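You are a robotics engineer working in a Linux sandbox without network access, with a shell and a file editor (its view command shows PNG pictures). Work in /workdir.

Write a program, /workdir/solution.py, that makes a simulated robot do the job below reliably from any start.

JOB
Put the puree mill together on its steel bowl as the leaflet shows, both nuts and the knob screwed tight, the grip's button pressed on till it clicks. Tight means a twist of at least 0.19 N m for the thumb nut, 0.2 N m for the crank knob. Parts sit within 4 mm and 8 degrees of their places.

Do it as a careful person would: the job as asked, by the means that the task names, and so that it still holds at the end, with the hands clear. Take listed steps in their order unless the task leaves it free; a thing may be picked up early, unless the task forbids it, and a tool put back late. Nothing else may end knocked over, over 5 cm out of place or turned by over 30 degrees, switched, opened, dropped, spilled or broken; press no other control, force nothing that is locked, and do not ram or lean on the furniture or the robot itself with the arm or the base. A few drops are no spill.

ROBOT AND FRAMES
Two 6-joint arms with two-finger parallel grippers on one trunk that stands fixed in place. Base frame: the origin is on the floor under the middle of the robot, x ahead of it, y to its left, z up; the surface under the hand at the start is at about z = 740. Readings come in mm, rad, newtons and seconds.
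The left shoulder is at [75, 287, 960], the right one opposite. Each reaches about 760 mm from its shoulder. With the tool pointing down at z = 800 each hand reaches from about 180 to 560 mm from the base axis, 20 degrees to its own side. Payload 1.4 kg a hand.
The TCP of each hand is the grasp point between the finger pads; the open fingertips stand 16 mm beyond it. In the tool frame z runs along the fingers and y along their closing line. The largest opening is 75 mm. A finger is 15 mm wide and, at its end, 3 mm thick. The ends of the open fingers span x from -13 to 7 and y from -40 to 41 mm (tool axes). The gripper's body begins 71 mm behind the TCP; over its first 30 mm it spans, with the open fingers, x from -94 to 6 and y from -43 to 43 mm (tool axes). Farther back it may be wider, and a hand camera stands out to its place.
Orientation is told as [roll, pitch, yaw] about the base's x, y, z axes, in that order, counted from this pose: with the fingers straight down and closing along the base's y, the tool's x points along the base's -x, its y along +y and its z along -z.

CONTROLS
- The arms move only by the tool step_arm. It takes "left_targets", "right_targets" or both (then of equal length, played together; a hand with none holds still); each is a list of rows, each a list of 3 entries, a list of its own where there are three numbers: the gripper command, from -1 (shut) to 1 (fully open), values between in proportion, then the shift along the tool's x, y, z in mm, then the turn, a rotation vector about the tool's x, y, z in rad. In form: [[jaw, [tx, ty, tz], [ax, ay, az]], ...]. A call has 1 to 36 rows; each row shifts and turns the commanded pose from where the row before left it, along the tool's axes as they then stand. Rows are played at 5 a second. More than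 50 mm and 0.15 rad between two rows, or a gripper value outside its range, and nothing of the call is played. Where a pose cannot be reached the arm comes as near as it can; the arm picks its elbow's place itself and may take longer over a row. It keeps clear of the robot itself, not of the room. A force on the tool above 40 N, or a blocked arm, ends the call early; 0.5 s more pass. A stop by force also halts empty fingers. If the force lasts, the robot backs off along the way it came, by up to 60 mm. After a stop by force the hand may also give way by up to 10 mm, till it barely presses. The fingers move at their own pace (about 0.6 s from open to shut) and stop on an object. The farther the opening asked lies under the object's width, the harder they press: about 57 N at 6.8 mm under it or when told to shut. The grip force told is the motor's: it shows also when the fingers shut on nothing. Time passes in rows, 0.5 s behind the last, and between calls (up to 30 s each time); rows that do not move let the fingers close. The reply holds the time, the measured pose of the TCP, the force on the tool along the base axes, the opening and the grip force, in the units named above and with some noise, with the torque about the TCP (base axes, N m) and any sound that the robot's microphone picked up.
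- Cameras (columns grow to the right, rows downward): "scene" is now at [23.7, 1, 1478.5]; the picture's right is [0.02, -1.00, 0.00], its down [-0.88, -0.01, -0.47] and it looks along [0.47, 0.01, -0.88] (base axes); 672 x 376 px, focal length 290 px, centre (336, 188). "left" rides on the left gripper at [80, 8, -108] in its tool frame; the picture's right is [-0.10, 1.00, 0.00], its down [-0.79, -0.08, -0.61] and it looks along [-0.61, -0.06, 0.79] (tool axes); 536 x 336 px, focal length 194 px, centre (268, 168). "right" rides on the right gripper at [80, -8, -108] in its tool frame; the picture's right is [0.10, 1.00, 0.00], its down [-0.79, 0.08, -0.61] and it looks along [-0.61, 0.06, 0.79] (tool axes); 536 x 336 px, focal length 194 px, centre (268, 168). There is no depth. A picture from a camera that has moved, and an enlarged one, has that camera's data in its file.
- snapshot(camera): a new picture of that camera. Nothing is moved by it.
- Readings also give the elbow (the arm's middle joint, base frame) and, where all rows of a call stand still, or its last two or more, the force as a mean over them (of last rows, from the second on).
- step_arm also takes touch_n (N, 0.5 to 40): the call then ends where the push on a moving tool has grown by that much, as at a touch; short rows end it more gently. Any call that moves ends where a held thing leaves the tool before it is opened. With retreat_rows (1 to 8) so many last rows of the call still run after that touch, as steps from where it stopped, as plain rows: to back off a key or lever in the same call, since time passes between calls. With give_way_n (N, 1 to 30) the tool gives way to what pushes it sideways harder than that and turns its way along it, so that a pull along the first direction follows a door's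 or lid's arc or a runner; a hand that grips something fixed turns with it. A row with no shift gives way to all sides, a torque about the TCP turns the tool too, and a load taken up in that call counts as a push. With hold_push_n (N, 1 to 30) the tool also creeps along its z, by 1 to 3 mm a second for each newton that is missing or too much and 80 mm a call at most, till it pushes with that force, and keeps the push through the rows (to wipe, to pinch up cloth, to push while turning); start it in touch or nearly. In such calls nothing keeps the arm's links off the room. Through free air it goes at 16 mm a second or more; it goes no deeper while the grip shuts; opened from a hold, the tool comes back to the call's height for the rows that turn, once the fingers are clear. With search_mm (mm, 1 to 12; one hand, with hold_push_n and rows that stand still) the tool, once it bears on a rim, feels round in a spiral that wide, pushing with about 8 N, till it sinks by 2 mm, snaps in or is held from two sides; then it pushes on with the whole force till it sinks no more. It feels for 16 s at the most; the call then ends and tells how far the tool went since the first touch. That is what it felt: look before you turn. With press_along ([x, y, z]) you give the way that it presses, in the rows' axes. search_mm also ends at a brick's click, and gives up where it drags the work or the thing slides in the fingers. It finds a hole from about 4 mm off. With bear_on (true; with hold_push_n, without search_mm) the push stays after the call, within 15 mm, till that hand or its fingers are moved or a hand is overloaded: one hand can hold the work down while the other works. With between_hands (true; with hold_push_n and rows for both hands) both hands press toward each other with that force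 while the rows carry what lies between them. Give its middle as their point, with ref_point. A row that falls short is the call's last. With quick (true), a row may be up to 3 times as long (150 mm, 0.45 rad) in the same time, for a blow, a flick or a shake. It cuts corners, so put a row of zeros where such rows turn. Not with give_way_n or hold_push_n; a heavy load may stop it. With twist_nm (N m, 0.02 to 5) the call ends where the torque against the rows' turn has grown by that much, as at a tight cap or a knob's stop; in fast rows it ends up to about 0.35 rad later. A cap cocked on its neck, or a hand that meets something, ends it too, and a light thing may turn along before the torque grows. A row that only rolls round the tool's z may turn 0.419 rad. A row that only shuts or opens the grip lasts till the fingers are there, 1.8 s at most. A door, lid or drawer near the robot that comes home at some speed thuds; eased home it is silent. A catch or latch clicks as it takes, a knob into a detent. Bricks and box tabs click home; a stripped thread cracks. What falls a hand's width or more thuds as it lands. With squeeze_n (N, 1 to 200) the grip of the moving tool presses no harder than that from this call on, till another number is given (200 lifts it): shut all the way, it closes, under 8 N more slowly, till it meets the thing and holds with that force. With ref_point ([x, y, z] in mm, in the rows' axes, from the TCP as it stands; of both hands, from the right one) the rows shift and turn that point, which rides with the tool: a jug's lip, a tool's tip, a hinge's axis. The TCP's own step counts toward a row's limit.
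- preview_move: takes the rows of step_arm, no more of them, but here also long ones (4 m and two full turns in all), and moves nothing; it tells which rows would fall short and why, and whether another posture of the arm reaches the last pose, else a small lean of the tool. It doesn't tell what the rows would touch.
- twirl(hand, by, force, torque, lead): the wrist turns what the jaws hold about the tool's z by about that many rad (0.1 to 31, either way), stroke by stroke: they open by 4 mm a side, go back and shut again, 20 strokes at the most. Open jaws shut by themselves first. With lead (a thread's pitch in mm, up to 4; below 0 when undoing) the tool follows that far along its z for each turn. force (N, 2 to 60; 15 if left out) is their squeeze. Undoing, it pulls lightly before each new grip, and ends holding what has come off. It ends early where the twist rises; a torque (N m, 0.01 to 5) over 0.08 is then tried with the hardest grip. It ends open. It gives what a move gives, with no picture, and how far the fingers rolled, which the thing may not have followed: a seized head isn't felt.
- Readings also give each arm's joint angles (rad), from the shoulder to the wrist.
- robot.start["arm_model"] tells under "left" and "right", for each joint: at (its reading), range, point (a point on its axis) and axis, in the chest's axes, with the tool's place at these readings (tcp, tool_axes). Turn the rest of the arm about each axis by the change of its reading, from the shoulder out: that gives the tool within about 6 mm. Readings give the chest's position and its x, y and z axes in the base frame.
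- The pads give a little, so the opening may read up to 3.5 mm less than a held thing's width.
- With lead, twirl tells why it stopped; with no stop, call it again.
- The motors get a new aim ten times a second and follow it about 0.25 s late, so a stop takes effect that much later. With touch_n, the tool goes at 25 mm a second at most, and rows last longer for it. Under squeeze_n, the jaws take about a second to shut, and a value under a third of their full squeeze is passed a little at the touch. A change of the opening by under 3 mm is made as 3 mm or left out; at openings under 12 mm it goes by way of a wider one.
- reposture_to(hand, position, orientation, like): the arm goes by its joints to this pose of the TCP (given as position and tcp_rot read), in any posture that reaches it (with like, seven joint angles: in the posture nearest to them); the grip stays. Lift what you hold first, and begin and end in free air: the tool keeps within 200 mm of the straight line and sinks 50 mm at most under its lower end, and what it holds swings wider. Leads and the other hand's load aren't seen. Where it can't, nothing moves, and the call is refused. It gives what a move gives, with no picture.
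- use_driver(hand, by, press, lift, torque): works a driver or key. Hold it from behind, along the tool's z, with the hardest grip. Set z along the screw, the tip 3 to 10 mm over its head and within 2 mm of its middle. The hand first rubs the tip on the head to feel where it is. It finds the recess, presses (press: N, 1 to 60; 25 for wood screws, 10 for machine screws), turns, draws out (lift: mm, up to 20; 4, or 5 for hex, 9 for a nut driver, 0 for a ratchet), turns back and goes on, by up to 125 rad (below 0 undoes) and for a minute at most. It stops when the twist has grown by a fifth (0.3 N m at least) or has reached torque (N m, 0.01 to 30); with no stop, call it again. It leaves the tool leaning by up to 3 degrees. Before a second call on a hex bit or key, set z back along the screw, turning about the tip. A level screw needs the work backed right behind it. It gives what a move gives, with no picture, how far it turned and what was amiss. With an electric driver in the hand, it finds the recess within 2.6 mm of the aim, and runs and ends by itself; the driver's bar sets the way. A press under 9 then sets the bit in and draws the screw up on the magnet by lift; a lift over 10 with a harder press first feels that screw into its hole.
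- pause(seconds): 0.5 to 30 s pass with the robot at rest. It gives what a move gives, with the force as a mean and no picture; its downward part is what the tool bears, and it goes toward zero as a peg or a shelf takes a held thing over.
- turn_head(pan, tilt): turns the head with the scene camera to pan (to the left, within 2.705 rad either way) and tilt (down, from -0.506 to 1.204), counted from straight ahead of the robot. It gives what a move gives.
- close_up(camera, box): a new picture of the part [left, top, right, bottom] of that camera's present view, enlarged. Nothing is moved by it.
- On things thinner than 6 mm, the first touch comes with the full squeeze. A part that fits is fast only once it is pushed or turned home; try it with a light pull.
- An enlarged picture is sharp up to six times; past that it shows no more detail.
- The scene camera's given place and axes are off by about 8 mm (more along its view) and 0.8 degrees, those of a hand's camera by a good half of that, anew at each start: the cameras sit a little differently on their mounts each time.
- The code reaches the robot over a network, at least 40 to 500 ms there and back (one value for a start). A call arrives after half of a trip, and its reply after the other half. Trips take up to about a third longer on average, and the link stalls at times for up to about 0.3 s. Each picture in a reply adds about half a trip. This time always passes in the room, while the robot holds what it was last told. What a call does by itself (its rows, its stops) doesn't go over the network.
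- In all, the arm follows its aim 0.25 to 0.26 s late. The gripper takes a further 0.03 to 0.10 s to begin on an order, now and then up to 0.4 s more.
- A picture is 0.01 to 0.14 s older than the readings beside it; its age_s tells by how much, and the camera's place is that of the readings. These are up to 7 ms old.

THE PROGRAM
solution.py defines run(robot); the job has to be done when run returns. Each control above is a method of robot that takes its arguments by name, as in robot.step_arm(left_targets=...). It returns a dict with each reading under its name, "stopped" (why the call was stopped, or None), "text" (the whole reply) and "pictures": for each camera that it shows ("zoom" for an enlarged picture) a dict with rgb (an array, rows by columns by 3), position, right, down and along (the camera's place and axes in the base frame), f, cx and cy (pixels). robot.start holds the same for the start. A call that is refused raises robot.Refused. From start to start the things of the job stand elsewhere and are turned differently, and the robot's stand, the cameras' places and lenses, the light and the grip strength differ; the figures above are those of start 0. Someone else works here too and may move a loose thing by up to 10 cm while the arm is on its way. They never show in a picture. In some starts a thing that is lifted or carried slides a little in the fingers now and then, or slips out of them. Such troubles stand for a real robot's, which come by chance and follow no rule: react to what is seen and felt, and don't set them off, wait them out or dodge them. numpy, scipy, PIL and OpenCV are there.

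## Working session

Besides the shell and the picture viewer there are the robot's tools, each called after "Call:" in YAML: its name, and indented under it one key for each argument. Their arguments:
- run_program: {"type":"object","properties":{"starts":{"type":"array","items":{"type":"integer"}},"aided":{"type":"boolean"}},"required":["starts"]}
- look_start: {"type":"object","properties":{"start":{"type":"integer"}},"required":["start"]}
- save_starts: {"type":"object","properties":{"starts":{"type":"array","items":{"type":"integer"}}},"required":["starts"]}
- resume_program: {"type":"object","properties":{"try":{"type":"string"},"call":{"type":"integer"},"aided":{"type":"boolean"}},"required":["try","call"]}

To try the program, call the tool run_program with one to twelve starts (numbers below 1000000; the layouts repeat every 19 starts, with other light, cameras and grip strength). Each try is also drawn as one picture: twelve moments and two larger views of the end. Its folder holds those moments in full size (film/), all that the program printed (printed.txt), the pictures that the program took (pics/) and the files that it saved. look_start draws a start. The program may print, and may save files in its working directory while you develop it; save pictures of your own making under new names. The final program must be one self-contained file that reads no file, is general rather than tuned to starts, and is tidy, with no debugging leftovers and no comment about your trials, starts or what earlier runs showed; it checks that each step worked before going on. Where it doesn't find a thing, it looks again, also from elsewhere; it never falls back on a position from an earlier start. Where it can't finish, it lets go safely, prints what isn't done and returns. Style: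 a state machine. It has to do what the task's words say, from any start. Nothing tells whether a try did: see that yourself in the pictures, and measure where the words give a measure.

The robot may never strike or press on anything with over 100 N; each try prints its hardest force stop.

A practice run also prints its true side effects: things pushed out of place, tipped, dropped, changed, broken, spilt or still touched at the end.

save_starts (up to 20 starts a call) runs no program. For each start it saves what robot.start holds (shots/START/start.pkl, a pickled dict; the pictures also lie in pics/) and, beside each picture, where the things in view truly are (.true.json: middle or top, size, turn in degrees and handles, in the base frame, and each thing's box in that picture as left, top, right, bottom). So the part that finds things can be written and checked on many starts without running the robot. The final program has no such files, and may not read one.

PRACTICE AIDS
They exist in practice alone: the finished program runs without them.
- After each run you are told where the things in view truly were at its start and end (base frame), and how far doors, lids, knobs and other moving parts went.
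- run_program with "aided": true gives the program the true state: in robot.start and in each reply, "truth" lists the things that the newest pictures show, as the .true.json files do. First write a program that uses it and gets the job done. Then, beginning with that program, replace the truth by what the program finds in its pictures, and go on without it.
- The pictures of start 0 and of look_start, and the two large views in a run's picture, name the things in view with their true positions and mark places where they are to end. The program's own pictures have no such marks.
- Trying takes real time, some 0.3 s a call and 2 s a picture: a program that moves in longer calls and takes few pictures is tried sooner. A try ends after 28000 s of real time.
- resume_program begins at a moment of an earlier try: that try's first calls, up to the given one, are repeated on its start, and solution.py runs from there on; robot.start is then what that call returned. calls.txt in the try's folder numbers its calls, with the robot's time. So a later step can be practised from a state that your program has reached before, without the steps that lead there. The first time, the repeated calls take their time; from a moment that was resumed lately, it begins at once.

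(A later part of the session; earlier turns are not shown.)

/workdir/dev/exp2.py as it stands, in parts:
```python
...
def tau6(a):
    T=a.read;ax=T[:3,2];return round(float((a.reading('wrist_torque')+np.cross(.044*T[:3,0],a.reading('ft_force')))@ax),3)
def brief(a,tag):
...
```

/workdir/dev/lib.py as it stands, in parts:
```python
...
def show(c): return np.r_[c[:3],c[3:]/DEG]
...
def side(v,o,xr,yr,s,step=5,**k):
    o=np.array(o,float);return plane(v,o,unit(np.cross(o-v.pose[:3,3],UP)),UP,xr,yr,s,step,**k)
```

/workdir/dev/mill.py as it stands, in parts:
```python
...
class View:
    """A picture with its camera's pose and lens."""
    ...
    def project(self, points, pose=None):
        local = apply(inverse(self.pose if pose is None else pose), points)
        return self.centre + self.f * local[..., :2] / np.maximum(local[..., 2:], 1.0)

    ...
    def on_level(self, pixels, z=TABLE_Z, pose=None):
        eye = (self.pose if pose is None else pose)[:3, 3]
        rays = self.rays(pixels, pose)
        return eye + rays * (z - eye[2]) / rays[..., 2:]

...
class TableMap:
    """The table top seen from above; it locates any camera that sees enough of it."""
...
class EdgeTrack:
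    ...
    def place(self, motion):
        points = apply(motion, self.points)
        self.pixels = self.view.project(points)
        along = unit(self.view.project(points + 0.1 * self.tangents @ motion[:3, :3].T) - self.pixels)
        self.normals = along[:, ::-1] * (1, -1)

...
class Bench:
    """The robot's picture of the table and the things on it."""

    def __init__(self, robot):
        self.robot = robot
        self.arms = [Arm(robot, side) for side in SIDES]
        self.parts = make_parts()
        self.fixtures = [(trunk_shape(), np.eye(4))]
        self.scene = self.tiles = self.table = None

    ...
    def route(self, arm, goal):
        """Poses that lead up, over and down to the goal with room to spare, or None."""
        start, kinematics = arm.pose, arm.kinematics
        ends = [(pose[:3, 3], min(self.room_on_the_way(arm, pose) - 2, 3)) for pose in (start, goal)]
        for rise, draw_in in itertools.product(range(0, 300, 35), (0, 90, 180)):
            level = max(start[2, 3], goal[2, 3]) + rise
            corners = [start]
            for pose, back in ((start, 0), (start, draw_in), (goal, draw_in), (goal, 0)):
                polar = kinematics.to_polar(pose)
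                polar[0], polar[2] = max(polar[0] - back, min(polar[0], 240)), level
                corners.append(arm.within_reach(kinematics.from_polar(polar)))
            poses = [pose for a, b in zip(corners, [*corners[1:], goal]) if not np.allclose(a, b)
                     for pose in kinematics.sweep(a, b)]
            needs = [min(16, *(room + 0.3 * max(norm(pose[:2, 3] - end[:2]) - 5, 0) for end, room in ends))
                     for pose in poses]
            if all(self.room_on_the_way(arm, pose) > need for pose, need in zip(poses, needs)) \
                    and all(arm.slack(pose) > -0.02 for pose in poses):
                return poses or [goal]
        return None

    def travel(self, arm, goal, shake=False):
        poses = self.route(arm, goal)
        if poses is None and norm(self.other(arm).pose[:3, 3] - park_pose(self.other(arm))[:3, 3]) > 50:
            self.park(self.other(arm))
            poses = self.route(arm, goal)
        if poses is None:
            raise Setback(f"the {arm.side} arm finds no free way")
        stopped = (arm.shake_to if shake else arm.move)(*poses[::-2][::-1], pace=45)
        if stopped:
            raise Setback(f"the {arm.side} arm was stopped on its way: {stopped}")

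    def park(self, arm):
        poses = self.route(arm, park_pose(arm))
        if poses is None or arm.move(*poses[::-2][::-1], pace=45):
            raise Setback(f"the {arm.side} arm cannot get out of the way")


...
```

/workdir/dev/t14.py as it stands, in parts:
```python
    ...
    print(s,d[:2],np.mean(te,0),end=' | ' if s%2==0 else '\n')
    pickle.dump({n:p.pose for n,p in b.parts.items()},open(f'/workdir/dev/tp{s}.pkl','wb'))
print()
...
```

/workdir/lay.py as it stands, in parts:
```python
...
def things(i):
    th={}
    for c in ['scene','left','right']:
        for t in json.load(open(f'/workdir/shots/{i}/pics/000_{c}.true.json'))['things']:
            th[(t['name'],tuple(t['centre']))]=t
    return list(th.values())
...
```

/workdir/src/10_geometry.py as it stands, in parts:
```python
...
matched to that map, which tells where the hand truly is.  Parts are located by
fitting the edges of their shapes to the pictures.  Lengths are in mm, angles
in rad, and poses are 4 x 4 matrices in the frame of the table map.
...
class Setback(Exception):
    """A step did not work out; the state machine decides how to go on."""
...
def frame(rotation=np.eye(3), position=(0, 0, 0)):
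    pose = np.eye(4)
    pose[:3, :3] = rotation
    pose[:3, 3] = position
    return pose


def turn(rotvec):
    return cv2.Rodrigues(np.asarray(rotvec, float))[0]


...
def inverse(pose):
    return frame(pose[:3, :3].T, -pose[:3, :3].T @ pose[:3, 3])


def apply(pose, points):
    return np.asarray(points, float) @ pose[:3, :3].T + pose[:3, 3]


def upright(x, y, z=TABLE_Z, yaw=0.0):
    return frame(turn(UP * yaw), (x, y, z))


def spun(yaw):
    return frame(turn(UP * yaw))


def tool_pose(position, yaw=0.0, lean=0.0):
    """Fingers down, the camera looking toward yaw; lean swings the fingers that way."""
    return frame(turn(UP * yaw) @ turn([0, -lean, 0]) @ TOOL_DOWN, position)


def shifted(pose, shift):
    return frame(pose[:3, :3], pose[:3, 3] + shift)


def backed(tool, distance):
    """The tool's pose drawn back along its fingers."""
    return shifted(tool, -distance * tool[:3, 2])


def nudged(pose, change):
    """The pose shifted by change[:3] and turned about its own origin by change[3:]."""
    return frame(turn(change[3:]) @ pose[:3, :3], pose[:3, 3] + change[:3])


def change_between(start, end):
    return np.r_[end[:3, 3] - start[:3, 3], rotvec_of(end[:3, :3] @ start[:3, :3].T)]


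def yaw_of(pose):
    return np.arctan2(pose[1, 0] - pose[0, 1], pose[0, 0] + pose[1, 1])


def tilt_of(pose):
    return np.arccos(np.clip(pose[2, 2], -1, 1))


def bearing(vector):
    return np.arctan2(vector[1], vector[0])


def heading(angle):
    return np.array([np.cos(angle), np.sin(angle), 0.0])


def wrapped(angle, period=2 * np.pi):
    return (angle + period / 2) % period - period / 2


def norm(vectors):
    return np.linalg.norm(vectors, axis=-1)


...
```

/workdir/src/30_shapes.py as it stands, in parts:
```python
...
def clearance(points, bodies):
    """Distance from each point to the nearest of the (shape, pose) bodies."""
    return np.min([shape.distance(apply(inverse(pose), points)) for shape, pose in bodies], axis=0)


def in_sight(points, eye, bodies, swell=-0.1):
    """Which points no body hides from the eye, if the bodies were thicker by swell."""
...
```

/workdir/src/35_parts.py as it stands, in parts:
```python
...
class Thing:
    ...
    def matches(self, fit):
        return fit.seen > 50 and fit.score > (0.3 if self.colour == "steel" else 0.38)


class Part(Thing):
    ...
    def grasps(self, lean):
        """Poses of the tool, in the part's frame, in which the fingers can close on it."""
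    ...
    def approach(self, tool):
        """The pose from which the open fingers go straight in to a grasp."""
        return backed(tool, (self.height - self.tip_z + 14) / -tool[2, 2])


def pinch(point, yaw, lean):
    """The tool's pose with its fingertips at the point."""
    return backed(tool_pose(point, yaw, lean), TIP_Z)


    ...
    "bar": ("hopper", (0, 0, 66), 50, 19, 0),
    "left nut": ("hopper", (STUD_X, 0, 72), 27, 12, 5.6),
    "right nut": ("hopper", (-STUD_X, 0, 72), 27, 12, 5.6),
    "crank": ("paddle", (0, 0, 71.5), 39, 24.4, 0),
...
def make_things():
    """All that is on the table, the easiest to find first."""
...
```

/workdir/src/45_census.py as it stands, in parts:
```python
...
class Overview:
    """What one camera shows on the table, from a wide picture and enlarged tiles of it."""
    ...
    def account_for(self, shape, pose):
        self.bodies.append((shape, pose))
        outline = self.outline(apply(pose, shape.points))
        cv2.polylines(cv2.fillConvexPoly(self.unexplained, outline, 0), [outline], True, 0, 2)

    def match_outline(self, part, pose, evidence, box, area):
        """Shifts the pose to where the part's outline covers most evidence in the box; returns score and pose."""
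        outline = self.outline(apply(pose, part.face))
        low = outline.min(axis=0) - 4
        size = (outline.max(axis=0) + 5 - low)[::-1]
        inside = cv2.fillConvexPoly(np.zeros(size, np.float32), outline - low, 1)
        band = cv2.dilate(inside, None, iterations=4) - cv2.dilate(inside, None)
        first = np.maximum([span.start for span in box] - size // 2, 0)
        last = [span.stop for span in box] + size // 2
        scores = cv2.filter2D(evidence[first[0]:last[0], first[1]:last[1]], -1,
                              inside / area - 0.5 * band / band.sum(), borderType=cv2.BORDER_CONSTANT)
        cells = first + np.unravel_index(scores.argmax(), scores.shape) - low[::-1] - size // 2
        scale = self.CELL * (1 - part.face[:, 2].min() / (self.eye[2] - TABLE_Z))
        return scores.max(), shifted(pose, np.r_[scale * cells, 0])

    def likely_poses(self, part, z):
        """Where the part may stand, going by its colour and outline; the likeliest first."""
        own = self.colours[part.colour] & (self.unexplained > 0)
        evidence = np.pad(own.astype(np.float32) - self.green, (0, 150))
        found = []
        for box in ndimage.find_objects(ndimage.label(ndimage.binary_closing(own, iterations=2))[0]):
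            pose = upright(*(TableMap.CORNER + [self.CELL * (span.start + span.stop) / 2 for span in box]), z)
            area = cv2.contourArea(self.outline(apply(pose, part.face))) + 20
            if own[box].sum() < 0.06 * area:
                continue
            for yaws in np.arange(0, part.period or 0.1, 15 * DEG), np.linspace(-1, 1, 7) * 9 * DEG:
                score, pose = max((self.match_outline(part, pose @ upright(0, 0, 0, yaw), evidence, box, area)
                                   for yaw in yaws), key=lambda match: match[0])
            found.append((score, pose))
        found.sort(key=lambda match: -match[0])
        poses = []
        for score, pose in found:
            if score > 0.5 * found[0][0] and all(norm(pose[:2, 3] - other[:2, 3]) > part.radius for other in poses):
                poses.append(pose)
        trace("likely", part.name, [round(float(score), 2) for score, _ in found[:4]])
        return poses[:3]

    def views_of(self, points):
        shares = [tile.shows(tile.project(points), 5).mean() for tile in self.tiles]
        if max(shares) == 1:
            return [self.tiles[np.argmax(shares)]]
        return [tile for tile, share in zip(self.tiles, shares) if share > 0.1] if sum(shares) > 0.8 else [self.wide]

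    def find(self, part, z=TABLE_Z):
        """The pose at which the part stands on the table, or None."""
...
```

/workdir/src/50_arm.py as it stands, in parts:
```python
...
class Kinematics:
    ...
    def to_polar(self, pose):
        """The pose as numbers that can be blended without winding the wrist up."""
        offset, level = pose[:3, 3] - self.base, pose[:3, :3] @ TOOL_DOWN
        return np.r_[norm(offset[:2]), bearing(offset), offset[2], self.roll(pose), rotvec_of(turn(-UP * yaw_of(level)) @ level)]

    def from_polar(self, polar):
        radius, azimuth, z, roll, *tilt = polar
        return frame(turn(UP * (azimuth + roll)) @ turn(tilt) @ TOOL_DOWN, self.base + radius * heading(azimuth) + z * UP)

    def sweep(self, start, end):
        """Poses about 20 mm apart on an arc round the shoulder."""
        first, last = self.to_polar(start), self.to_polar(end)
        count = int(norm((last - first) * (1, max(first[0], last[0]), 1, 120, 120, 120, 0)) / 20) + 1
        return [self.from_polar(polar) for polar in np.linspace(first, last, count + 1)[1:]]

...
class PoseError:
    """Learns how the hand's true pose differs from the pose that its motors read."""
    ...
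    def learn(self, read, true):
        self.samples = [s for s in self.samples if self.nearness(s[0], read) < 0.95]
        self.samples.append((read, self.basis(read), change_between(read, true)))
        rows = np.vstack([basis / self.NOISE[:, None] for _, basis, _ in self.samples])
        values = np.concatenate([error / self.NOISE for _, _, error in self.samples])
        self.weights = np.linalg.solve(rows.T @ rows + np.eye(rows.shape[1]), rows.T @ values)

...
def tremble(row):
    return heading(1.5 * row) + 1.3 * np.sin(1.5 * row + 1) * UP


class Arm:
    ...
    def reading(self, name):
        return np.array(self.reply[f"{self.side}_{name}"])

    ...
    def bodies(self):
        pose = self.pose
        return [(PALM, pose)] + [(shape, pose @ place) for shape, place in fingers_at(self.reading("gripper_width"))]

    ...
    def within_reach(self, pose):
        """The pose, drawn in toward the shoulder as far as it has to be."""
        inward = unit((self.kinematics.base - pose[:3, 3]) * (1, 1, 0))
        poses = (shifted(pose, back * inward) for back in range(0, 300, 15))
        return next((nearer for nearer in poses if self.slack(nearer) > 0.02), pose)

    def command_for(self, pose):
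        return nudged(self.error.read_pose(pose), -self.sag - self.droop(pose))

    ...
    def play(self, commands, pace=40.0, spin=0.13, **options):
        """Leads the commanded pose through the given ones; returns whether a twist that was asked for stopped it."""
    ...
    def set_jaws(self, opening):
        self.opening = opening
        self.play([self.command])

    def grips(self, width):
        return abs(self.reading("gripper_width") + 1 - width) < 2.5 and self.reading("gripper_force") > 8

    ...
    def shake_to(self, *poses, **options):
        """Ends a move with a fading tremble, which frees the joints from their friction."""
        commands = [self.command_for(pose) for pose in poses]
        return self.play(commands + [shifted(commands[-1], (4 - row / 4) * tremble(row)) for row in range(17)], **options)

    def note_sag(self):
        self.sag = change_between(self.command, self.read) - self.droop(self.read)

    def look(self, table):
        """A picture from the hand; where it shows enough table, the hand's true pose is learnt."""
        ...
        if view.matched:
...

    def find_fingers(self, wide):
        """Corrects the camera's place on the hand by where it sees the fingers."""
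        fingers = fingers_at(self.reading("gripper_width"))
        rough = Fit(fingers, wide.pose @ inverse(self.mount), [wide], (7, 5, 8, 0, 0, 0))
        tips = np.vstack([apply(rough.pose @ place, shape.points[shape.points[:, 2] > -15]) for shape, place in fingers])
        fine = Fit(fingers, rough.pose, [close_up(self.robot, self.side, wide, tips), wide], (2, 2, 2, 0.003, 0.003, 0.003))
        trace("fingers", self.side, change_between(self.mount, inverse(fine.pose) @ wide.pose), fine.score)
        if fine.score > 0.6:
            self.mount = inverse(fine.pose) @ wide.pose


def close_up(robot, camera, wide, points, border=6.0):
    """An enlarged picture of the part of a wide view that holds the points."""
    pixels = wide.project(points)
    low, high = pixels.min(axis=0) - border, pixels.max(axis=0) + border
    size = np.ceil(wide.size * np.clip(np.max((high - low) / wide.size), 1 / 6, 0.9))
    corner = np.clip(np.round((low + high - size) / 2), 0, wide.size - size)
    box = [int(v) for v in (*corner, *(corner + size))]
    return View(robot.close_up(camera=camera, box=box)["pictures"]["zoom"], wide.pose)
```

```bash
cd /workdir; cat > src/60_bench.py <<'EOF'
# ---------------------------------------------------------------- the bench: what is where, and how to get there

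def room(balls, bodies):
    """The least gap between the balls and the bodies or the trunk, counted up to 40 mm."""
    centres, radii = balls[:, :3], balls[:, 3]
    gap = 40.0
    for shape, pose in (*bodies, TRUNK):
        near = norm(centres - pose[:3, 3]) - radii < shape.reach + gap
        if near.any():
            gap = min(gap, np.min(clearance(centres[near], [(shape, pose)]) - radii[near]))
    return gap


def gap_between(balls, others):
    return np.min(cdist(balls[:, :3], others[:, :3]) - balls[:, 3:] - others[:, 3])


def park_pose(arm):
    return tool_pose((120, 530 * SIDES[arm.side], 1000), 70 * DEG * SIDES[arm.side])


class Bench:
    """The robot's picture of the table and the things on it."""

    def __init__(self, robot):
        self.robot = robot
        self.arms = [Arm(robot, side) for side in SIDES]
        self.things = make_things()
        self.parts = [self.things[name] for name in STACK]
        self.scene = self.tiles = self.table = self.top = None

    def other(self, arm):
        return self.arms[arm is self.arms[0]]

    def standing(self, *left_out):
        carried = [arm.held for arm in self.arms]
        return [thing for thing in self.things.values() if thing.pose is not None and thing not in (*left_out, *carried)]

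    def bodies(self, *left_out):
        return [thing.body for thing in self.standing(*left_out)]

    @property
    def mill(self):
        return [part for part in self.parts if part.mounted]

    # ------------------------------------------------------------ calibration

    def picture_scene(self):
        picture = self.robot.snapshot(camera="scene")["pictures"]["scene"]
        self.scene = View(picture, self.scene and self.scene.pose)
        self.tiles = [close_up(self.robot, "scene", self.scene,
                               [(x + dx, y + dy, TABLE_Z) for dx in (0, 300) for dy in (0, 460)], border=2)
                      for x in (150, 450) for y in (-690, -230, 230)]

    def map_table(self):
        """Maps the table from the scene camera and levels that map by pictures from the hands, which it returns."""
        for arm in self.arms:
            arm.move(tool_pose((260, 400 * SIDES[arm.side], 1000)), park_pose(arm))
        self.robot.turn_head(pan=0.0, tilt=1.05)
        self.picture_scene()
        self.table = TableMap(self.tiles)
        sights = []
        for arm in self.arms:
            for y, yaw in ((420, 10 * DEG), (200, -20 * DEG)):
                arm.move(tool_pose((380, y * SIDES[arm.side], 930), yaw * SIDES[arm.side]))
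                view = arm.look(self.table)
                arm.find_fingers(view)
                if view.matched:
                    sights.append((arm, arm.read, view, self.scene.project(view.matched[1])))
            arm.move(tool_pose((260, 400 * SIDES[arm.side], 1000)))
        if not sights:
            raise Setback("the hands' cameras don't recognise the table")

        def misses(x):
            scene_pose = nudged(self.scene.pose, np.r_[0, 0, 0, x[:2], 0])
            return np.concatenate([(view.project(self.scene.on_level(pixels, pose=scene_pose), nudged(view.pose, change))
                                    - view.matched[0]).ravel()
                                   for (_, _, view, pixels), change in zip(sights, x[2:].reshape(-1, 6))])

        x = least_squares(misses, np.zeros(2 + 6 * len(sights)), x_scale="jac").x
        for (_, _, view, _), change in zip(sights, x[2:].reshape(-1, 6)):
            view.pose = nudged(view.pose, change)
        for view in (*self.tiles, self.scene):
            view.pose = nudged(view.pose, np.r_[0, 0, 0, x[:2], 0])
        return sights

    def adjust_map(self, sights):
        """Scales the map by the sizes of the large parts and shifts it to agree with the arms' readings."""
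        overview = Overview(self.scene, self.tiles)
        large = [self.things[name] for name in ("leaflet", "hopper", "bar", "bowl", "disc")]
        self.take_stock(overview, large)
        fits = [self.fit(part, overview.views_of(part.points()), (8, 8, 12, 0, 0, 0.01))
                for part in large[1:] if part.pose is not None]
        for thing in self.things.values():
            thing.pose = None
        if len(fits) < 2:
            raise Setback("the mill's large parts are not in view")
        shrink = np.median([fit.change[2] for fit in fits]) / (self.scene.pose[2, 3] - TABLE_Z)
        foot = np.r_[self.scene.pose[:2, 3], TABLE_Z]
        offset = np.mean([read - view.pose @ inverse(arm.mount) for arm, read, view, _ in sights], axis=0)[:3, 3]
        for view in (self.scene, *self.tiles, *(view for _, _, view, _ in sights)):
            view.pose = shifted(view.pose, shrink * (foot - view.pose[:3, 3]) + offset * (1, 1, 0))
        self.table = TableMap(self.tiles)
        for arm in self.arms:
            arm.error = PoseError(arm.kinematics)
        for arm, read, view, _ in sights:
            arm.error.learn(read, view.pose @ inverse(arm.mount))

    # ------------------------------------------------------------ finding

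    def take_stock(self, overview, things):
        """Finds the things anew; one that is hidden from this camera stays where it was last seen."""
        former = {thing: thing.pose for thing in things}
        for body in (TRUNK, *self.bodies(*things)):
            overview.account_for(*body)
        for thing in things:
            thing.pose = self.find_bar(overview) if thing.name == "bar" else overview.find(thing)
            if thing.pose is None and former[thing] is not None and overview.hides(thing, former[thing]):
                thing.pose = former[thing]
            if thing.pose is not None:
                overview.account_for(*thing.body)
        left, right = self.things["left nut"], self.things["right nut"]
        if all(nut.pose is not None and not (nut.mounted or nut.perched) for nut in (left, right)):
            right.pose, left.pose = sorted((left.pose, right.pose), key=lambda pose: pose[1, 3])

    def find_bar(self, overview):
        """The bar lies on its rest at first, and later maybe on the table."""
        bar, rest = self.things["bar"], self.things["rest"]
        pose = overview.find(bar, TABLE_Z + REST_HEIGHT)
        if pose is not None and rest.pose is None:
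            rest.pose = shifted(pose, -REST_HEIGHT * UP)
            overview.account_for(*rest.body)
        return pose if pose is not None and clearance([pose[:3, 3]], [rest.body])[0] < 20 else overview.find(bar)

    def survey(self):
        """Finds all that lies on the table in the last pictures of the scene."""
        overview = Overview(self.scene, self.tiles)
        self.top = overview.top
        if self.mill:
            self.find_mill(overview)
        self.take_stock(overview, [thing for thing in self.things.values() if thing.name != "rest"
                                   and (not (thing.mounted or thing.perched) if thing in self.parts else thing.pose is None)])

    def fit_mill(self, views, spread):
        base = self.mill[0].pose
        return Fit([(part.shape, inverse(base) @ part.pose) for part in self.mill], base, views, spread,
                   self.in_the_way(*self.mill))

    def find_mill(self, overview):
        points = np.vstack([part.points() for part in self.mill])
        for views, reach, swing in ((overview.views_of(points), 6, 0.05), (overview.tiles, 55, 0.25)):
            fit = self.fit_mill(views, (reach, reach, 0, 0, 0, swing * (len(self.mill) > 1)))
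            if self.mill[0].matches(fit):
                for part in self.mill:
                    part.pose = fit.pose @ inverse(fit.guess) @ part.pose
                return

    # ------------------------------------------------------------ measuring

    def close_ups(self, arms, points):
        return [close_up(self.robot, arm.side, arm.look(self.table), points, border=9) for arm in arms]

    def in_the_way(self, *left_out):
        bodies = self.bodies(*left_out)
        for arm in self.arms:
            bodies += arm.bodies
            if arm.held and arm.held not in left_out:
                bodies.append((arm.held.shape, arm.pose @ arm.hold))
        return bodies

    def fit(self, part, views, spread):
        spread = np.multiply(spread, (1, 1, 1, 1, 1, part.period > 0))
        return Fit([(part.shape, np.eye(4))], part.pose, views, spread, self.in_the_way(part))

    def measure(self, part, views, *spreads):
        """Corrects the part's pose, trying the wider spreads if the match is poor; returns whether it was seen."""
        fits = []
        for spread in spreads:
            if not fits or fits[-1].score < 0.5:
                fits.append(self.fit(part, views, spread))
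        fit = max(fits, key=lambda one: one.score - 0.04 * fits.index(one))
        if not part.matches(fit):
            return False
        if part.mounted:
            for other in self.mill:
                rides = other.host == part.name
                other.pose = (fit.pose @ inverse(fit.guess) @ other.pose if rides
                              else shifted(other.pose, (fit.pose - fit.guess)[:3, 3] * (1, 1, 0)))
        part.pose = fit.pose
        return True

    def measure_hold(self, arm, views):
        """Corrects how the held part lies between the fingers; returns whether it was seen."""
        part, pads = arm.held, frame(position=(0, 0, 10))
        swivel = 0.04 if part.name in ("hopper", "crank", "paddle") else 0.012
        for spread in ((2.2, 0.7, 2.2, 0.012, 0.05, swivel), (6, 1, 6, 0.015, 0.15, 2 * swivel)):
            fit = Fit([(part.shape, inverse(pads) @ arm.hold)], arm.pose @ pads, views, spread, self.in_the_way(part))
            if fit.score > 0.45:
                break
        if part.matches(fit):
            arm.hold = inverse(arm.pose) @ fit.pose @ inverse(pads) @ arm.hold
        return part.matches(fit)

    def locate_hand(self, arm):
        """Learns the hand's true pose from the table or, where it sees too little of that, from the mill."""
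        view = arm.look(self.table)
        if not view.matched and len(self.mill) > 1:
            fit = self.fit_mill([view], (4, 4, 4, 0, 0, 0))
            if fit.seen > 200 and fit.score > 0.3:
                arm.error.learn(arm.read, fit.guess @ inverse(fit.pose) @ arm.pose)

    # ------------------------------------------------------------ moving

    def room_on_the_way(self, arm, pose):
        balls = arm.balls(pose, max(arm.opening, arm.reading("gripper_width")))
        if arm.held:
            points = arm.held.points(pose @ arm.hold)
            balls = np.vstack([balls, np.column_stack([points, np.full(len(points), arm.held.radius / 8)])])
        other = self.other(arm)
        return min(room(balls, self.bodies()), gap_between(balls, other.balls(other.read, other.opening)) - 10,
                   np.min(balls[:, 2] - balls[:, 3]) - TABLE_Z)

    def route(self, arm, goal):
        """Poses that lead up, over and down to the goal with room to spare, or None."""
        start, kinematics = arm.pose, arm.kinematics
        ends = [(pose[:3, 3], min(self.room_on_the_way(arm, pose) - 2, 3)) for pose in (start, goal)]
        for rise, draw_in in itertools.product(range(0, 300, 35), (0, 90, 180)):
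            level = max(start[2, 3], goal[2, 3]) + rise
            corners = [start]
            for pose, back in ((start, 0), (start, draw_in), (goal, draw_in), (goal, 0)):
                polar = kinematics.to_polar(pose)
                polar[0], polar[2] = max(polar[0] - back, min(polar[0], 240)), level
                corners.append(arm.within_reach(kinematics.from_polar(polar)))
            poses = [pose for a, b in zip(corners, [*corners[1:], goal]) if not np.allclose(a, b)
                     for pose in kinematics.sweep(a, b)]
            needs = [min(16, *(gap + 0.3 * max(norm(pose[:2, 3] - end[:2]) - 5, 0) for end, gap in ends))
                     for pose in poses]
            if all(self.room_on_the_way(arm, pose) > need for pose, need in zip(poses, needs)) \
                    and all(arm.slack(pose) > 0 for pose in poses):
                return poses[::-2][::-1] or [goal]
        return None

    def make_way(self, arm, *poses):
        """Parks the other arm if it is near any of these poses."""
        other = self.other(arm)
        if any(gap_between(arm.balls(pose, arm.opening), other.balls(other.pose, other.opening)) < 12 for pose in poses):
            self.park(other)

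    def travel(self, arm, goal, shake=False):
        self.make_way(arm, goal)
        poses = self.route(arm, goal)
        if poses is None:
            self.park(self.other(arm))
            poses = self.route(arm, goal)
        if poses is None:
            raise Setback(f"the {arm.side} arm finds no free way")
        (arm.shake_to if shake else arm.move)(*poses, pace=45)

    def park(self, arm):
        if norm(arm.pose[:3, 3] - park_pose(arm)[:3, 3]) > 50:
            poses = None if arm.held else self.route(arm, park_pose(arm))
            if poses is None:
                raise Setback(f"the {arm.side} arm cannot get out of the way")
            arm.move(*poses, pace=45)

    def settle(self, arm, goal, tolerance, tries=3):
        """Brings the hand to a goal close by, as judged by its camera."""
        for _ in range(tries):
            arm.shake_to(goal)
            self.locate_hand(arm)
            miss = change_between(goal, arm.pose)
            trace("settle", miss)
            if norm(miss * (1, 1, 0.6, 40, 40, 40)) < tolerance:
                return


def trace(*words):
    print(*words)


EOF
cat > src/70_plan.py <<'EOF'
# ---------------------------------------------------------------- planning

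Transfer = collections.namedtuple("Transfer", "cost arm part grasp goal")


class Plan:
    """Where the mill is built, so that both arms reach it upright, and how each part gets there."""

    LEANS = np.array([0, 12, 24, -12, 36, 46]) * DEG
    KEEP_OUT = 88

    def __init__(self, bench):
        self.bench = bench
        self.costs = {}
        self.station = None
        free = self.free_radii([thing for thing in bench.standing() if thing not in bench.parts])
        spots = [(x, y) for x in range(300, 421, 10) for y in range(-130, 131, 10) if free(x, y) > 76]
        for spot in sorted(spots, key=self.station_cost):
            self.station = upright(*spot)
            if all(self.can_screw(part) for part in bench.parts if part.threaded):
                return
        raise Setback("there is no place to build the mill")

    def free_radii(self, things):
        """A function that tells how far a spot is from these things and from the table's edges."""
        free = self.bench.top.copy()
        for thing in things:
            cells = (thing.points()[:, :2] - TableMap.CORNER) / Overview.CELL
            cv2.fillConvexPoly(free, cv2.convexHull(cells[:, ::-1].astype(np.int32)), 0)
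        radii = Overview.CELL * cv2.distanceTransform(free, cv2.DIST_L2, 5)
        return lambda x, y: radii[tuple(((x, y) - TableMap.CORNER) // Overview.CELL)]

    def distances(self, spot):
        return [norm(arm.kinematics.base[:2] - spot) for arm in self.bench.arms]

    def blocks(self, part, spot):
        return part.name != "bowl" and not part.perched and norm(part.points()[:, :2] - spot).min() < self.KEEP_OUT

    def station_cost(self, spot):
        near, far = sorted(self.distances(spot))
        blockers = [part for part in self.bench.parts if part.pose is not None and self.blocks(part, spot)]
        return sum(0.7 + part.radius / 40 for part in blockers) + (max(near - 385, 0) / 20) ** 2 \
            + (max(far - 410, 0) / 35) ** 2 + (max(330 - spot[0], 0) / 20) ** 2

    # ------------------------------------------------------------ places on the mill

    def fitters(self, part):
        """The arms that may put the part on."""
        if part.name == "knob":
            return [self.bench.arms[np.argmin(self.distances(self.station[:2, 3] - (0, 1)))]]
        return [arm for arm in self.bench.arms if not part.threaded or part.name.startswith(arm.side)]

    def expected(self, part):
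        return part.pose if part.mounted else self.seat(part)

    def seat(self, part):
        """Where the part belongs.  The studs point sideways, the crank toward the arm that will hold it."""
        if part.host is None:
            return self.station
        host = self.expected(self.bench.things[part.host])
        holder = self.bench.other(*self.fitters(self.bench.things["knob"]))
        crank = bearing(holder.kinematics.base - self.station[:3, 3])
        yaw = {"hopper": np.pi / 2, "paddle": crank + np.pi / 2,
               "crank": crank + wrapped(yaw_of(host) - crank, np.pi / 2)}.get(part.name, yaw_of(host))
        return upright(*apply(host, part.place), yaw)

    def bodies_before(self, part):
        """All things as they will stand when it is the part's turn."""
        earlier = self.bench.parts[:self.bench.parts.index(part)]
        return [(one.shape, self.expected(one)) for one in earlier] + self.bench.bodies(part, *earlier)

    def brace(self, part):
        """The pose and width of the other hand's grip that keeps the work from turning with a threaded part."""
        if part.name == "knob":
            return self.expected(self.bench.things["crank"]) @ pinch((44, 0, 5), np.pi, 80 * DEG), 22
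        hopper = self.expected(self.bench.things["hopper"]) @ spun(bearing(part.place))
        return hopper @ backed(tool_pose((-88, 0, 59), 0, 42 * DEG), 14), 30

    def turning(self, arm, part, seat, roll):
        """The tool's pose round a threaded part."""
        return pinch(seat[:3, 3] + part.tip_z * UP, bearing(seat[:3, 3] - arm.kinematics.base) + roll, 0)

    def stroke(self, part):
        """The rolls between which the hand can turn a threaded part without meeting anything."""
        (arm,), seat, (brace, width) = self.fitters(part), self.seat(part), self.brace(part)
        holder, bodies = self.bench.other(arm).balls(brace, width), self.bodies_before(part)
        rolls = np.linspace(-1.8, 1.8, 25)

        def free(roll):
            pose = self.turning(arm, part, seat, roll)
            balls = arm.balls(pose, part.span)
            return arm.slack(shifted(pose, part.hover * UP)) > 0.08 and min(room(balls, bodies), gap_between(balls, holder)) > 3

        run = max((list(run) for is_free, run in itertools.groupby(rolls, free) if is_free), key=len, default=[0])
        return run[0], run[-1]

    def can_screw(self, part):
        holder, (brace, width) = self.bench.other(*self.fitters(part)), self.brace(part)
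        return all(holder.slack(pose) > 0.1 and room(holder.balls(pose, width), []) > 12
                   for pose in (brace, backed(brace, 40))) and np.ptp(self.stroke(part)) > 1.5

    def watch_pose(self, arm, poses):
        """From where the arm can watch the mill while the other one goes through these poses."""
        point, worker = self.expected(self.bench.parts[0])[:3, 3] + 150 * UP, self.bench.other(arm)
        taken = np.vstack([worker.balls(pose, 45) for pose in poses])
        for aside, elevation, distance in itertools.product((0, 20, 40), (25 * DEG, 35 * DEG), (320, 290, 350)):
            yaw = bearing(point - arm.kinematics.base) - aside * DEG * SIDES[arm.side]
            pose = tool_pose((0, 0, 0), yaw, 42 * DEG)
            eye = point + distance * (UP * np.sin(elevation) - heading(yaw) * np.cos(elevation))
            pose = shifted(pose, eye - apply(pose, arm.mount[:3, 3]))
            balls = arm.balls(pose, FULL_OPENING)
            if arm.slack(pose) > 0.12 and min(room(balls, self.bench.bodies()), gap_between(balls, taken)) > 22:
                return pose
        raise Setback(f"the {arm.side} arm has no place to watch from")

    # ------------------------------------------------------------ grasps

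    def hand_cost(self, arm, part, pose, grasp, rise, bodies):
        """How awkward it is to grasp the part at this pose and to lift it by rise; infinite if it can't be done."""
        tool = pose @ grasp
        key = (arm.side, part.name, len(bodies), *np.round(tool, 2).ravel(), round(yaw_of(pose) * part.period, 1))
        if key not in self.costs:
            way = [tool, part.approach(tool), shifted(tool, rise * UP)]
            slack = min(arm.kinematics.slack(step) for step in way)
            gap = 0.0
            if slack > -0.2:
                give = arm.kinematics.give(tool, pose[:3, 3], part.weight)
                slack = min(arm.slack(step) for step in (*way[:2], nudged(way[2], -give)))
            if slack > 0.07:
                way += [nudged(tool, change_between(tool, end) / 2) for end in way[1:]]
                hand = np.vstack([arm.balls(step, part.span) for step in way])
                lifted = part.points(shifted(pose, rise * UP))
                gap = min(room(hand, bodies), room(arm.balls(tool, part.span), [(part.shape, pose)]) + 3,
                          room(hand, []) - 8, room(np.column_stack([lifted, np.zeros(len(lifted))]), bodies))
            self.costs[key] = 0.5 * max(9 - gap, 0) + 12 * max(0.25 - slack, 0) if gap > 2 else np.inf
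        return self.costs[key]

    def transfer(self, part, start, arms, goals, mounting=False):
        """The best way to bring the part from start to one of the goals, which come with costs; or None."""
        bodies = self.bodies_before(part) if mounting else self.bench.bodies(part)
        precise = mounting and part.host is not None
        leans = self.LEANS[:1 if part.threaded else 4] if precise else self.LEANS
        options = []
        for arm, lean in itertools.product(arms, leans):
            roll, liked = arm.kinematics.roll, -0.6 * SIDES[arm.side] * precise
            for grasp in part.grasps(lean):
                if arm.kinematics.slack(start @ grasp) > -0.2:
                    cost = 5 * abs(lean) + roll(start @ grasp) ** 2
                    options += [Transfer(cost + extra + (1 + precise) * (roll(goal @ grasp) - liked) ** 2, arm, part, grasp, goal)
                                for extra, goal in goals]
        best = Transfer(25, *[None] * 4)
        for option in sorted(options, key=lambda one: one.cost):
            cost, arm, _, grasp, goal = option
            if cost >= best.cost:
                break
            cost += self.hand_cost(arm, part, start, grasp, 25, bodies)
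            if cost < best.cost:
                cost += self.hand_cost(arm, part, goal, grasp, part.hover if mounting else 25, bodies)
            if cost < best.cost:
                best = option._replace(cost=cost)
        return best if best.arm else None

    def mounting(self, part, start):
        if part.name == "paddle":
            turns = [(4 * (quarter > 0), quarter * np.pi / 2) for quarter in range(4)]
        else:
            turns = [(0, yaw) for yaw in np.arange(0, 6.2, part.period or ALL_ROUND[1])]
        seat = self.seat(part)
        return self.transfer(part, start, self.fitters(part), [(extra, seat @ spun(yaw)) for extra, yaw in turns], True)

    def free_spots(self, part, wish, keep_out):
        """Some spots, well apart, where the part can be put down; the nearest to the wish first."""
        free = self.free_radii(self.bench.standing(part))
        spots = [np.array((x, y)) for x in range(230, 600, 15) for y in range(-630, 631, 15)
                 if free(x, y) > part.radius + 24 and norm(self.station[:2, 3] - (x, y)) > keep_out]
        chosen = []
        for spot in sorted(spots, key=lambda one: norm(one - wish) - min(free(*one) - part.radius, 50)):
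            if len(chosen) < 10 and all(norm(spot - other) > 45 for other in chosen):
                chosen.append(spot)
                yield spot

    def aside(self, arm, part):
        return self.free_spots(part, arm.kinematics.base[:2] + (340, 0), self.KEEP_OUT + part.radius + 30)

    def relocation(self, part):
        """A move to where the part can be fetched from later, if need be into the other arm's reach; or None."""
        for arm in sorted(self.bench.arms, key=lambda one: (one not in self.fitters(part),
                                                            norm(one.kinematics.base - part.pose[:3, 3]))):
            if not self.transfer(part, part.pose, [arm], [(0, part.pose)]):
                continue
            final = arm in self.fitters(part)
            for spot in self.aside(arm, part) if final else self.free_spots(part, (300, -40 * SIDES[arm.side]), 0):
                goals = []
                for goal in (upright(*spot, yaw=yaw) for yaw in ALL_ROUND[::2]):
                    if part.period or not goals:
                        onward = self.mounting(part, goal) if final else self.transfer(part, goal, self.fitters(part), [(0, goal)])
                    goals.append((onward.cost / 2 if onward else np.inf, goal))
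                move = self.transfer(part, part.pose, [arm], goals)
                if move:
                    return move
        return None

    def next_transfer(self):
        """A move that clears the station or brings a part within reach, else the next mounting; and which it is."""
        self.costs.clear()
        loose = [part for part in self.bench.parts if not part.mounted]
        known = [part for part in loose if part.pose is not None]
        blockers = [part for part in known if not self.bench.mill and self.blocks(part, self.station[:2, 3])]
        stranded = (part for part in known if part not in blockers and not self.mounting(part, part.pose))
        for part in itertools.chain(blockers, stranded):
            if move := self.relocation(part):
                return move, False
        if blockers:
            raise Setback(f"the {blockers[0].name} is in the way")
        if move := self.mounting(loose[0], loose[0].pose):
            return move, True
        raise Setback(f"the {loose[0].name} cannot be reached")


EOF
cat > src/80_skills.py <<'EOF'
# ---------------------------------------------------------------- handwork

PITCH = 1.0
TIGHT, TIGHT_ENOUGH = 0.36, 0.27


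def take(bench, arm, part, grasp):
    """Closes the fingers on the part, after a look at where it is now."""
    above = part.approach(part.pose @ grasp)
    arm.opening = part.span
    bench.make_way(arm, part.pose @ grasp)
    bench.travel(arm, above, shake=True)
    views = bench.close_ups([arm], part.points())
    if not bench.measure(part, views, (3, 3, 0, 0, 0, 0.04), (7, 7, 0, 0, 0, 0.2)):
        part.pose = None
        raise Setback(f"the {part.name} is no longer where it was seen")
    if norm(part.approach(part.pose @ grasp)[:2, 3] - arm.pose[:2, 3]) > 4:
        arm.shake_to(part.approach(part.pose @ grasp))
    bench.settle(arm, part.pose @ grasp, 1.5)
    arm.set_jaws(0)
    if not arm.grips(part.width):
        arm.set_jaws(part.span)
        arm.move(part.approach(part.pose @ grasp), pace=12)
        raise Setback(f"the fingers missed the {part.name}")
    arm.held, arm.hold = part, inverse(grasp)


def lift(arm, rise):
    pose, arm.load = arm.pose, arm.held.weight
    arm.move(pose, shifted(pose, rise * UP), pace=8)


def confirm_hold(arm):
    if not arm.grips(arm.held.width):
        raise Setback(f"the {arm.held.name} slipped")


def let_go(arm, rise):
    """Opens the fingers and lifts them off the part."""
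    part, pose, arm.load = arm.held, arm.pose, 0.0
    part.pose, arm.held = pose @ arm.hold, None
    arm.move(pose, pace=4)
    arm.set_jaws(part.span)
    arm.move(arm.within_reach(shifted(pose, rise * UP)), pace=12)


def set_down(bench, arm, goal):
    part, tool = arm.held, goal @ inverse(arm.hold)
    bench.make_way(arm, tool)
    bench.travel(arm, shifted(tool, 20 * UP), shake=True)
    confirm_hold(arm)
    bench.locate_hand(arm)
    arm.move(shifted(tool, -4 * UP), pace=4)
    let_go(arm, part.height - part.tip_z + 14)
    part.pose = goal


def wind(arm, pose, roll, sink=0.0, step=0.3, **options):
    """Turns the hand about the upright axis of the pose, to that roll, while it sinks a little."""
    start = pose @ inverse(arm.hold)
    offset = arm.kinematics.roll(start)
    first, last = arm.kinematics.roll(arm.pose) - offset, roll - offset
    shares = np.linspace(0, 1, int(abs(last - first) / step) + 2)[1:]
    return arm.move(*(shifted(pose, -share * sink * UP) @ spun(first + share * (last - first)) @ inverse(arm.hold)
                      for share in shares), spin=0.44, quick=True, **options)


def work_down(bench, arm, seat):
    """Lowers the held part with a light circling; returns whether it got home, or as far as its catch."""
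    part, tool = arm.held, seat @ inverse(arm.hold)
    swing = {"crank": 1.2 * DEG, "bar": 0.3 * DEG}.get(part.name, 0.0)

    def height():
        return (arm.pose @ arm.hold)[2, 3] - seat[2, 3]

    def circle(top, bottom, rows, sway):
        command = arm.command_for(shifted(tool, bottom * UP)) @ arm.hold
        arm.play([shifted(command, rise * UP + sway * heading(1.5 * row)) @ spun(sway * swing * np.sin(0.6 * row)) @ inverse(arm.hold)
                  for row, rise in enumerate(np.linspace(top - bottom, 0, rows))] + [command @ inverse(arm.hold)])

    aim = now = height()
    sways = [4.0, 3.2, 2.4]
    while True:
        top, aim = aim, max(now - (12 if now > part.entry - 14 or swing else 30), part.catch - 3)
        circle(top, aim, 12, 2.4)
        now = height()
        trace("down", round(aim, 1), round(now, 1))
        while now > max(aim + 3.5, part.catch + 1.5):
            bench.locate_hand(arm)
            now = height()
            trace("stuck", round(now, 1))
            if now < part.catch + 2.2 or not sways:
                return now < part.catch + 2.2
            aim = now - 6
            arm.move(shifted(tool, (now + 5) * UP), pace=4)
            circle(now + 2, aim, 30, sways.pop())
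            now = height()
        if aim <= part.catch - 3:
            return True


def brace(bench, arm, pose, width):
    """Takes hold of the mill, to keep it from turning."""
    arm.opening = width + 20
    arm.shake_to(*arm.kinematics.sweep(arm.pose, backed(pose, 60))[1::2], backed(pose, 30))
    bench.locate_hand(arm)
    bench.settle(arm, pose, 1.3)
    arm.set_jaws(0)
    if not arm.grips(width):
        raise Setback(f"the {arm.side} hand has no hold on the mill")


def unbrace(arm, pose, width):
    arm.set_jaws(width + 20)
    arm.move(backed(pose, 60), pace=12)


def tighten(arm, pose, last_roll, idle):
    """Turns on in small steps with the hardest grip; returns the greatest twist beyond that of idle turning."""
    arm.set_jaws(0)
    roll, twist = arm.kinematics.roll(arm.pose), 0.0
    while twist < TIGHT and roll > last_roll:
        roll -= 0.1 if twist > 0.1 else 0.25
        wind(arm, pose, max(roll, last_roll))
        twist = max(twist, arm.reading("wrist_torque")[2] - idle)
        trace("tighten", round(roll, 2), arm.reading("wrist_torque")[2], round(idle, 2), change_between(arm.command, arm.read))
    return twist


def screw_down(bench, plan, arm):
    """Runs the held part down its thread stroke by stroke and tightens it; returns the twist reached."""
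    part = arm.held
    low, high = plan.stroke(part)
    part.pose, arm.held, arm.load = upright(*(arm.pose @ arm.hold)[:3, 3]), None, 0.0
    idle, twist, seated = [], 0.0, False
    for stroke in range(int(2 * np.pi * (part.catch + 3) / PITCH / (high - low))):
        travel = PITCH * (high - low) / (2 * np.pi)
        if seated:
            twist = tighten(arm, part.pose, low, np.median(idle or [0.1]))
        else:
            arm.set_jaws(part.width - 5)
            seated = wind(arm, part.pose, low, travel, twist_nm=0.2)
            idle += [] if seated else [arm.reading("wrist_torque")[2]]
        trace("stroke", stroke, seated, round(arm.kinematics.roll(arm.pose), 2), arm.reading("wrist_torque")[2], arm.reading("gripper_width"), arm.reading("gripper_force"), arm.reply["stopped"])
        arm.set_jaws(part.span)
        if twist >= TIGHT_ENOUGH:
            return twist
        part.pose = shifted(part.pose, -min(travel, max(part.pose[2, 3] - plan.seat(part)[2, 3], 0)) * UP)
        arm.hold = inverse(plan.turning(arm, part, part.pose, 0)) @ part.pose
        if stroke == 0:
            bench.locate_hand(arm)
        wind(arm, part.pose, high, step=0.4)
        if seated or stroke % 3 == 0:
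            if not bench.measure(part, bench.close_ups(bench.arms, part.points()), (1.5, 1.5, 0.7, 0, 0, 0), (4, 4, 2, 0, 0, 0)):
                raise Setback(f"the {part.name} is not on its thread")
            trace("nut", change_between(plan.seat(part), part.pose)[:3], arm.pose[:3, 3] - part.pose[:3, 3])
    raise Setback(f"the {part.name} does not come tight")


def press_on(arm, seat):
    """Pushes the held part straight down, harder and harder, till it clicks."""
    tool, clicked = seat @ inverse(arm.hold), False
    for push in range(8, 37, 7):
        arm.load = -push
        arm.move(tool, pace=5)
        trace("press", push, arm.reading("ft_force"), change_between(tool, arm.pose), arm.reply.get("heard"))
        if clicked := "click" in str(arm.reply.get("heard")):
            break
    arm.load = 0.0
    arm.move(tool, pace=10)
    return clicked


EOF
cat > src/90_machine.py <<'EOF'
# ---------------------------------------------------------------- the state machine

State = enum.Enum("State", "CALIBRATE SEARCH CHOOSE RELOCATE FETCH ALIGN INSERT SCREW PRESS CHECK RECOVER FINISH END")


class Assembly:
    """Each state is the method of its name, which returns the next state."""

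    MOST_SETBACKS = 14
    MOST_RELOCATIONS = 30
    MOST_INSERTS = 4

    def __init__(self, robot):
        self.robot = robot
        self.bench = Bench(robot)
        self.plan = self.move = self.seat = None
        self.setbacks = self.relocations = self.inserts = 0
        self.fastened = set()

    def run(self, state=State.CALIBRATE):
        while state is not State.END:
            try:
                state = getattr(self, state.name.lower())()
            except (Setback, self.robot.Refused) as setback:
                print(f"Setback: {setback}.")
                self.setbacks += 1
                if self.setbacks > self.MOST_SETBACKS:
                    state = State.FINISH
                elif state is not State.CALIBRATE:
                    state = State.RECOVER

    @property
    def next_part(self):
        return next((part for part in self.bench.parts if not part.mounted), None)

    def calibrate(self):
        self.bench.adjust_map(self.bench.map_table())
        self.bench.survey()
        return State.SEARCH

    def search(self):
        """Looks with the hands' cameras for parts that the scene camera doesn't show."""
        bench = self.bench
        for arm, azimuth in itertools.product(bench.arms, (15, -20, -50)):
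            missing = [part for part in bench.parts if part.pose is None]
            if missing:
                polar = (400, azimuth * DEG * SIDES[arm.side], 990, -0.4 * SIDES[arm.side], 0, -15 * DEG, 0)
                bench.travel(arm, arm.within_reach(arm.kinematics.from_polar(polar)))
                view = arm.look(bench.table)
                bench.take_stock(Overview(view, [view]), missing)
        if self.next_part and self.next_part.pose is None:
            raise Setback(f"the {self.next_part.name} is nowhere to be seen")
        return State.CHOOSE

    def choose(self):
        if self.next_part is None:
            return State.FINISH
        if self.next_part.pose is None:
            return State.RECOVER
        self.plan = self.plan or Plan(self.bench)
        self.move, mounting = self.plan.next_transfer()
        return State.FETCH if mounting else State.RELOCATE

    def relocate(self):
        _, arm, part, grasp, goal = self.move
        self.relocations += 1
        if self.relocations > self.MOST_RELOCATIONS:
            return State.FINISH
        take(self.bench, arm, part, grasp)
        lift(arm, part.hover if part.perched else 25)
        set_down(self.bench, arm, goal)
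        return State.CHOOSE

    def fetch(self):
        _, arm, part, grasp, self.seat = self.move
        take(self.bench, arm, part, grasp)
        self.inserts = 0
        offset = part.pose[:3, 3] - self.seat[:3, 3]
        if part.catch and norm(offset[:2]) < 4 and abs(offset[2]) < part.catch + 2:
            return State.SCREW if part.threaded else State.PRESS
        lift(arm, max(part.hover - offset[2], 10) if part.perched else 25)
        if part.host is not None:
            return State.ALIGN
        set_down(self.bench, arm, self.seat)
        return State.CHECK

    def post_watch(self):
        """Brings the idle hand to where its camera sees the work from the side."""
        _, arm, part, grasp, goal = self.move
        poses = [shifted(goal @ grasp, rise * UP) for rise in (0, part.hover)]
        if part.threaded:
            poses += [self.plan.turning(arm, part, goal, roll) for roll in np.linspace(*self.plan.stroke(part), 7)]
        watcher = self.bench.other(arm)
        pose = self.plan.watch_pose(watcher, [arm.pose, *poses])
        if norm(change_between(watcher.pose, pose) * (1, 1, 1, 200, 200, 200)) > 20:
            watcher.opening = FULL_OPENING
            self.bench.travel(watcher, pose)

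    def align(self):
        """Holds the part over its place and measures both with two cameras."""
        bench, (_, arm, part, _, _) = self.bench, self.move
        hover = shifted(self.seat, part.hover * UP) @ inverse(arm.hold)
        if self.inserts:
            arm.shake_to(hover, pace=8)
        else:
            bench.travel(arm, hover, shake=True)
        self.post_watch()
        confirm_hold(arm)
        points = [part.points(arm.pose @ arm.hold), part.points(shifted(self.seat, (part.entry - 15) * UP))]
        views = bench.close_ups(bench.arms, np.vstack(points))
        if not bench.measure_hold(arm, views) or tilt_of(arm.pose @ arm.hold) > 15 * DEG:
            raise Setback(f"the {part.name} does not lie well in the fingers")
        spin = yaw_of(self.seat) - yaw_of(self.plan.seat(part))
        if not bench.measure(bench.things[part.host], views, (2, 2, 0.5, 0, 0, 0.02), (7, 7, 0.5, 0, 0, 0.2)):
            raise Setback(f"the {part.host} is no longer where it was seen")
        self.seat = self.plan.seat(part) @ spun(spin)
        return State.INSERT

    def insert(self):
        bench, (_, arm, part, _, _) = self.bench, self.move
        seat = self.seat
        if part.threaded:
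            roll = self.plan.stroke(part)[1]
            wind(arm, shifted(seat, part.hover * UP), roll, 5)
            bench.locate_hand(arm)
            seat = seat @ spun(roll - arm.kinematics.roll(seat @ inverse(arm.hold)))
        bench.settle(arm, shifted(seat, (part.entry + 4.5) * UP) @ inverse(arm.hold), 0.8)
        home = work_down(bench, arm, seat)
        confirm_hold(arm)
        if not home:
            self.inserts += 1
            arm.move(shifted(seat, part.hover * UP) @ inverse(arm.hold), pace=6)
            if self.inserts == self.MOST_INSERTS:
                raise Setback(f"the {part.name} does not go on")
            return State.ALIGN
        if part.catch:
            return State.SCREW if part.threaded else State.PRESS
        let_go(arm, self.clear_rise(part))
        return State.CHECK

    @staticmethod
    def clear_rise(part):
        return max(part.hover, part.height + 14) - part.tip_z

    def screw(self):
        _, arm, part, _, _ = self.move
        holder, grip = self.bench.other(arm), self.plan.brace(part)
        self.post_watch()
        try:
            brace(self.bench, holder, *grip)
            print(f"The {part.name} is tightened with {screw_down(self.bench, self.plan, arm):.2f} N m.")
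            self.fastened.add(part)
        finally:
            arm.held = part
            let_go(arm, self.clear_rise(part))
            unbrace(holder, *grip)
        return State.CHECK

    def press(self):
        _, arm, part, _, _ = self.move
        if press_on(arm, self.seat):
            print(f"The {part.name} clicked.")
            self.fastened.add(part)
        let_go(arm, self.clear_rise(part))
        return State.CHECK

    def check(self):
        """Looks whether the part that was let go sits in its place."""
        bench, part = self.bench, self.move.part
        self.post_watch()
        seat = self.plan.seat(part)
        if part.period == np.pi and abs(wrapped(yaw_of(part.pose) - yaw_of(seat))) > np.pi / 2:
            part.pose = part.pose @ spun(np.pi)
        part.pose = upright(*part.pose[:3, 3], yaw_of(part.pose))
        views = bench.close_ups(bench.arms, part.points())
        free = np.array([1, 1, 1, 1, 1, 1] if part.host else [1, 1, 0, 0, 0, 0])
        if not bench.measure(part, views, free * (2.5, 2.5, 2.5, 0.015, 0.015, 0.04), free * (6, 6, 6, 0.05, 0.05, 0.08)):
            part.pose = None
            raise Setback(f"the {part.name} is not on the mill")
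        offset = part.pose[:3, 3] - seat[:3, 3]
        trace("check", part.name, offset, round(tilt_of(part.pose) / DEG, 1), round(wrapped(yaw_of(part.pose) - yaw_of(seat)) / DEG, 1))
        if norm(offset[:2]) > (6 if part.host else 15) or abs(offset[2]) > 2.2 or tilt_of(part.pose) > 5 * DEG:
            self.fastened.discard(part)
            raise Setback(f"the {part.name} is not home")
        if part.catch and part not in self.fastened:
            raise Setback(f"the {part.name} is not fast")
        part.pose = upright(*part.pose[:2, 3], seat[2, 3] + offset[2] / 3, yaw_of(part.pose))
        part.mounted = True
        print(f"The {part.name} is in place.")
        return State.CHOOSE

    def free_hands(self):
        """Puts down what is still held and brings both arms out of the way."""
        for arm in self.bench.arms:
            if arm.held and arm.reading("gripper_width") < 2:
                arm.held.pose, arm.held, arm.load = None, None, 0.0
            if arm.held:
                self.put_aside(arm)
        for arm in sorted(self.bench.arms, key=lambda one: -abs(one.pose[1, 3])):
            self.bench.park(arm)

    def put_aside(self, arm):
        part = arm.held
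        offset = (arm.pose @ arm.hold)[:3, 3] - self.plan.seat(part)[:3, 3]
        if part.host and norm(offset[:2]) < 4 and offset[2] < part.entry - 4:
            let_go(arm, self.clear_rise(part))
            return
        for spot in self.plan.aside(arm, part):
            goal = min((upright(*spot, yaw=yaw) for yaw in ALL_ROUND),
                       key=lambda pose: abs(arm.kinematics.roll(pose @ inverse(arm.hold))))
            if self.plan.hand_cost(arm, part, goal, inverse(arm.hold), 25, self.bench.bodies()) < np.inf:
                set_down(self.bench, arm, goal)
                return
        raise Setback(f"there is no place to put the {part.name} down")

    def recover(self):
        self.free_hands()
        self.bench.picture_scene()
        self.bench.survey()
        return State.SEARCH

    def finish(self):
        try:
            self.free_hands()
        except (Setback, self.robot.Refused) as setback:
            print(f"The hands may not be clear: {setback}.")
        missing = [part.name for part in self.bench.parts if not part.mounted]
        print(f"Not done: {', '.join(missing)}." if missing else "The mill is assembled.")
        return State.END


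def run(robot):
    Assembly(robot).run()
EOF
python3 - <<'EOF'
import sys;sys.path.insert(0,'/workdir/dev');from ed import *
sub('50',('''        return self.play(commands + [shifted(commands[-1], (4 - row / 4) * tremble(row)) for row in range(17)], **options)

    def note_sag(self):
''','''        self.play(commands + [shifted(commands[-1], (4 - row / 4) * tremble(row)) for row in range(17)], **options)
'''),('''wide.pose)



''' if False else '''["zoom"], wide.pose)
''','''["zoom"], wide.pose)
'''))
sub('45',('    def match_outline(','''    def hides(self, part, pose):
        others = [body for body in self.bodies if norm(body[1][:3, 3] - pose[:3, 3]) > 15]
        return in_sight(part.points(pose), self.eye, others, 2).mean() < 0.8

    def match_outline('''),('pose @ upright(0, 0, 0, yaw)','pose @ spun(yaw)'))
EOF
```

```text
(no output)
```

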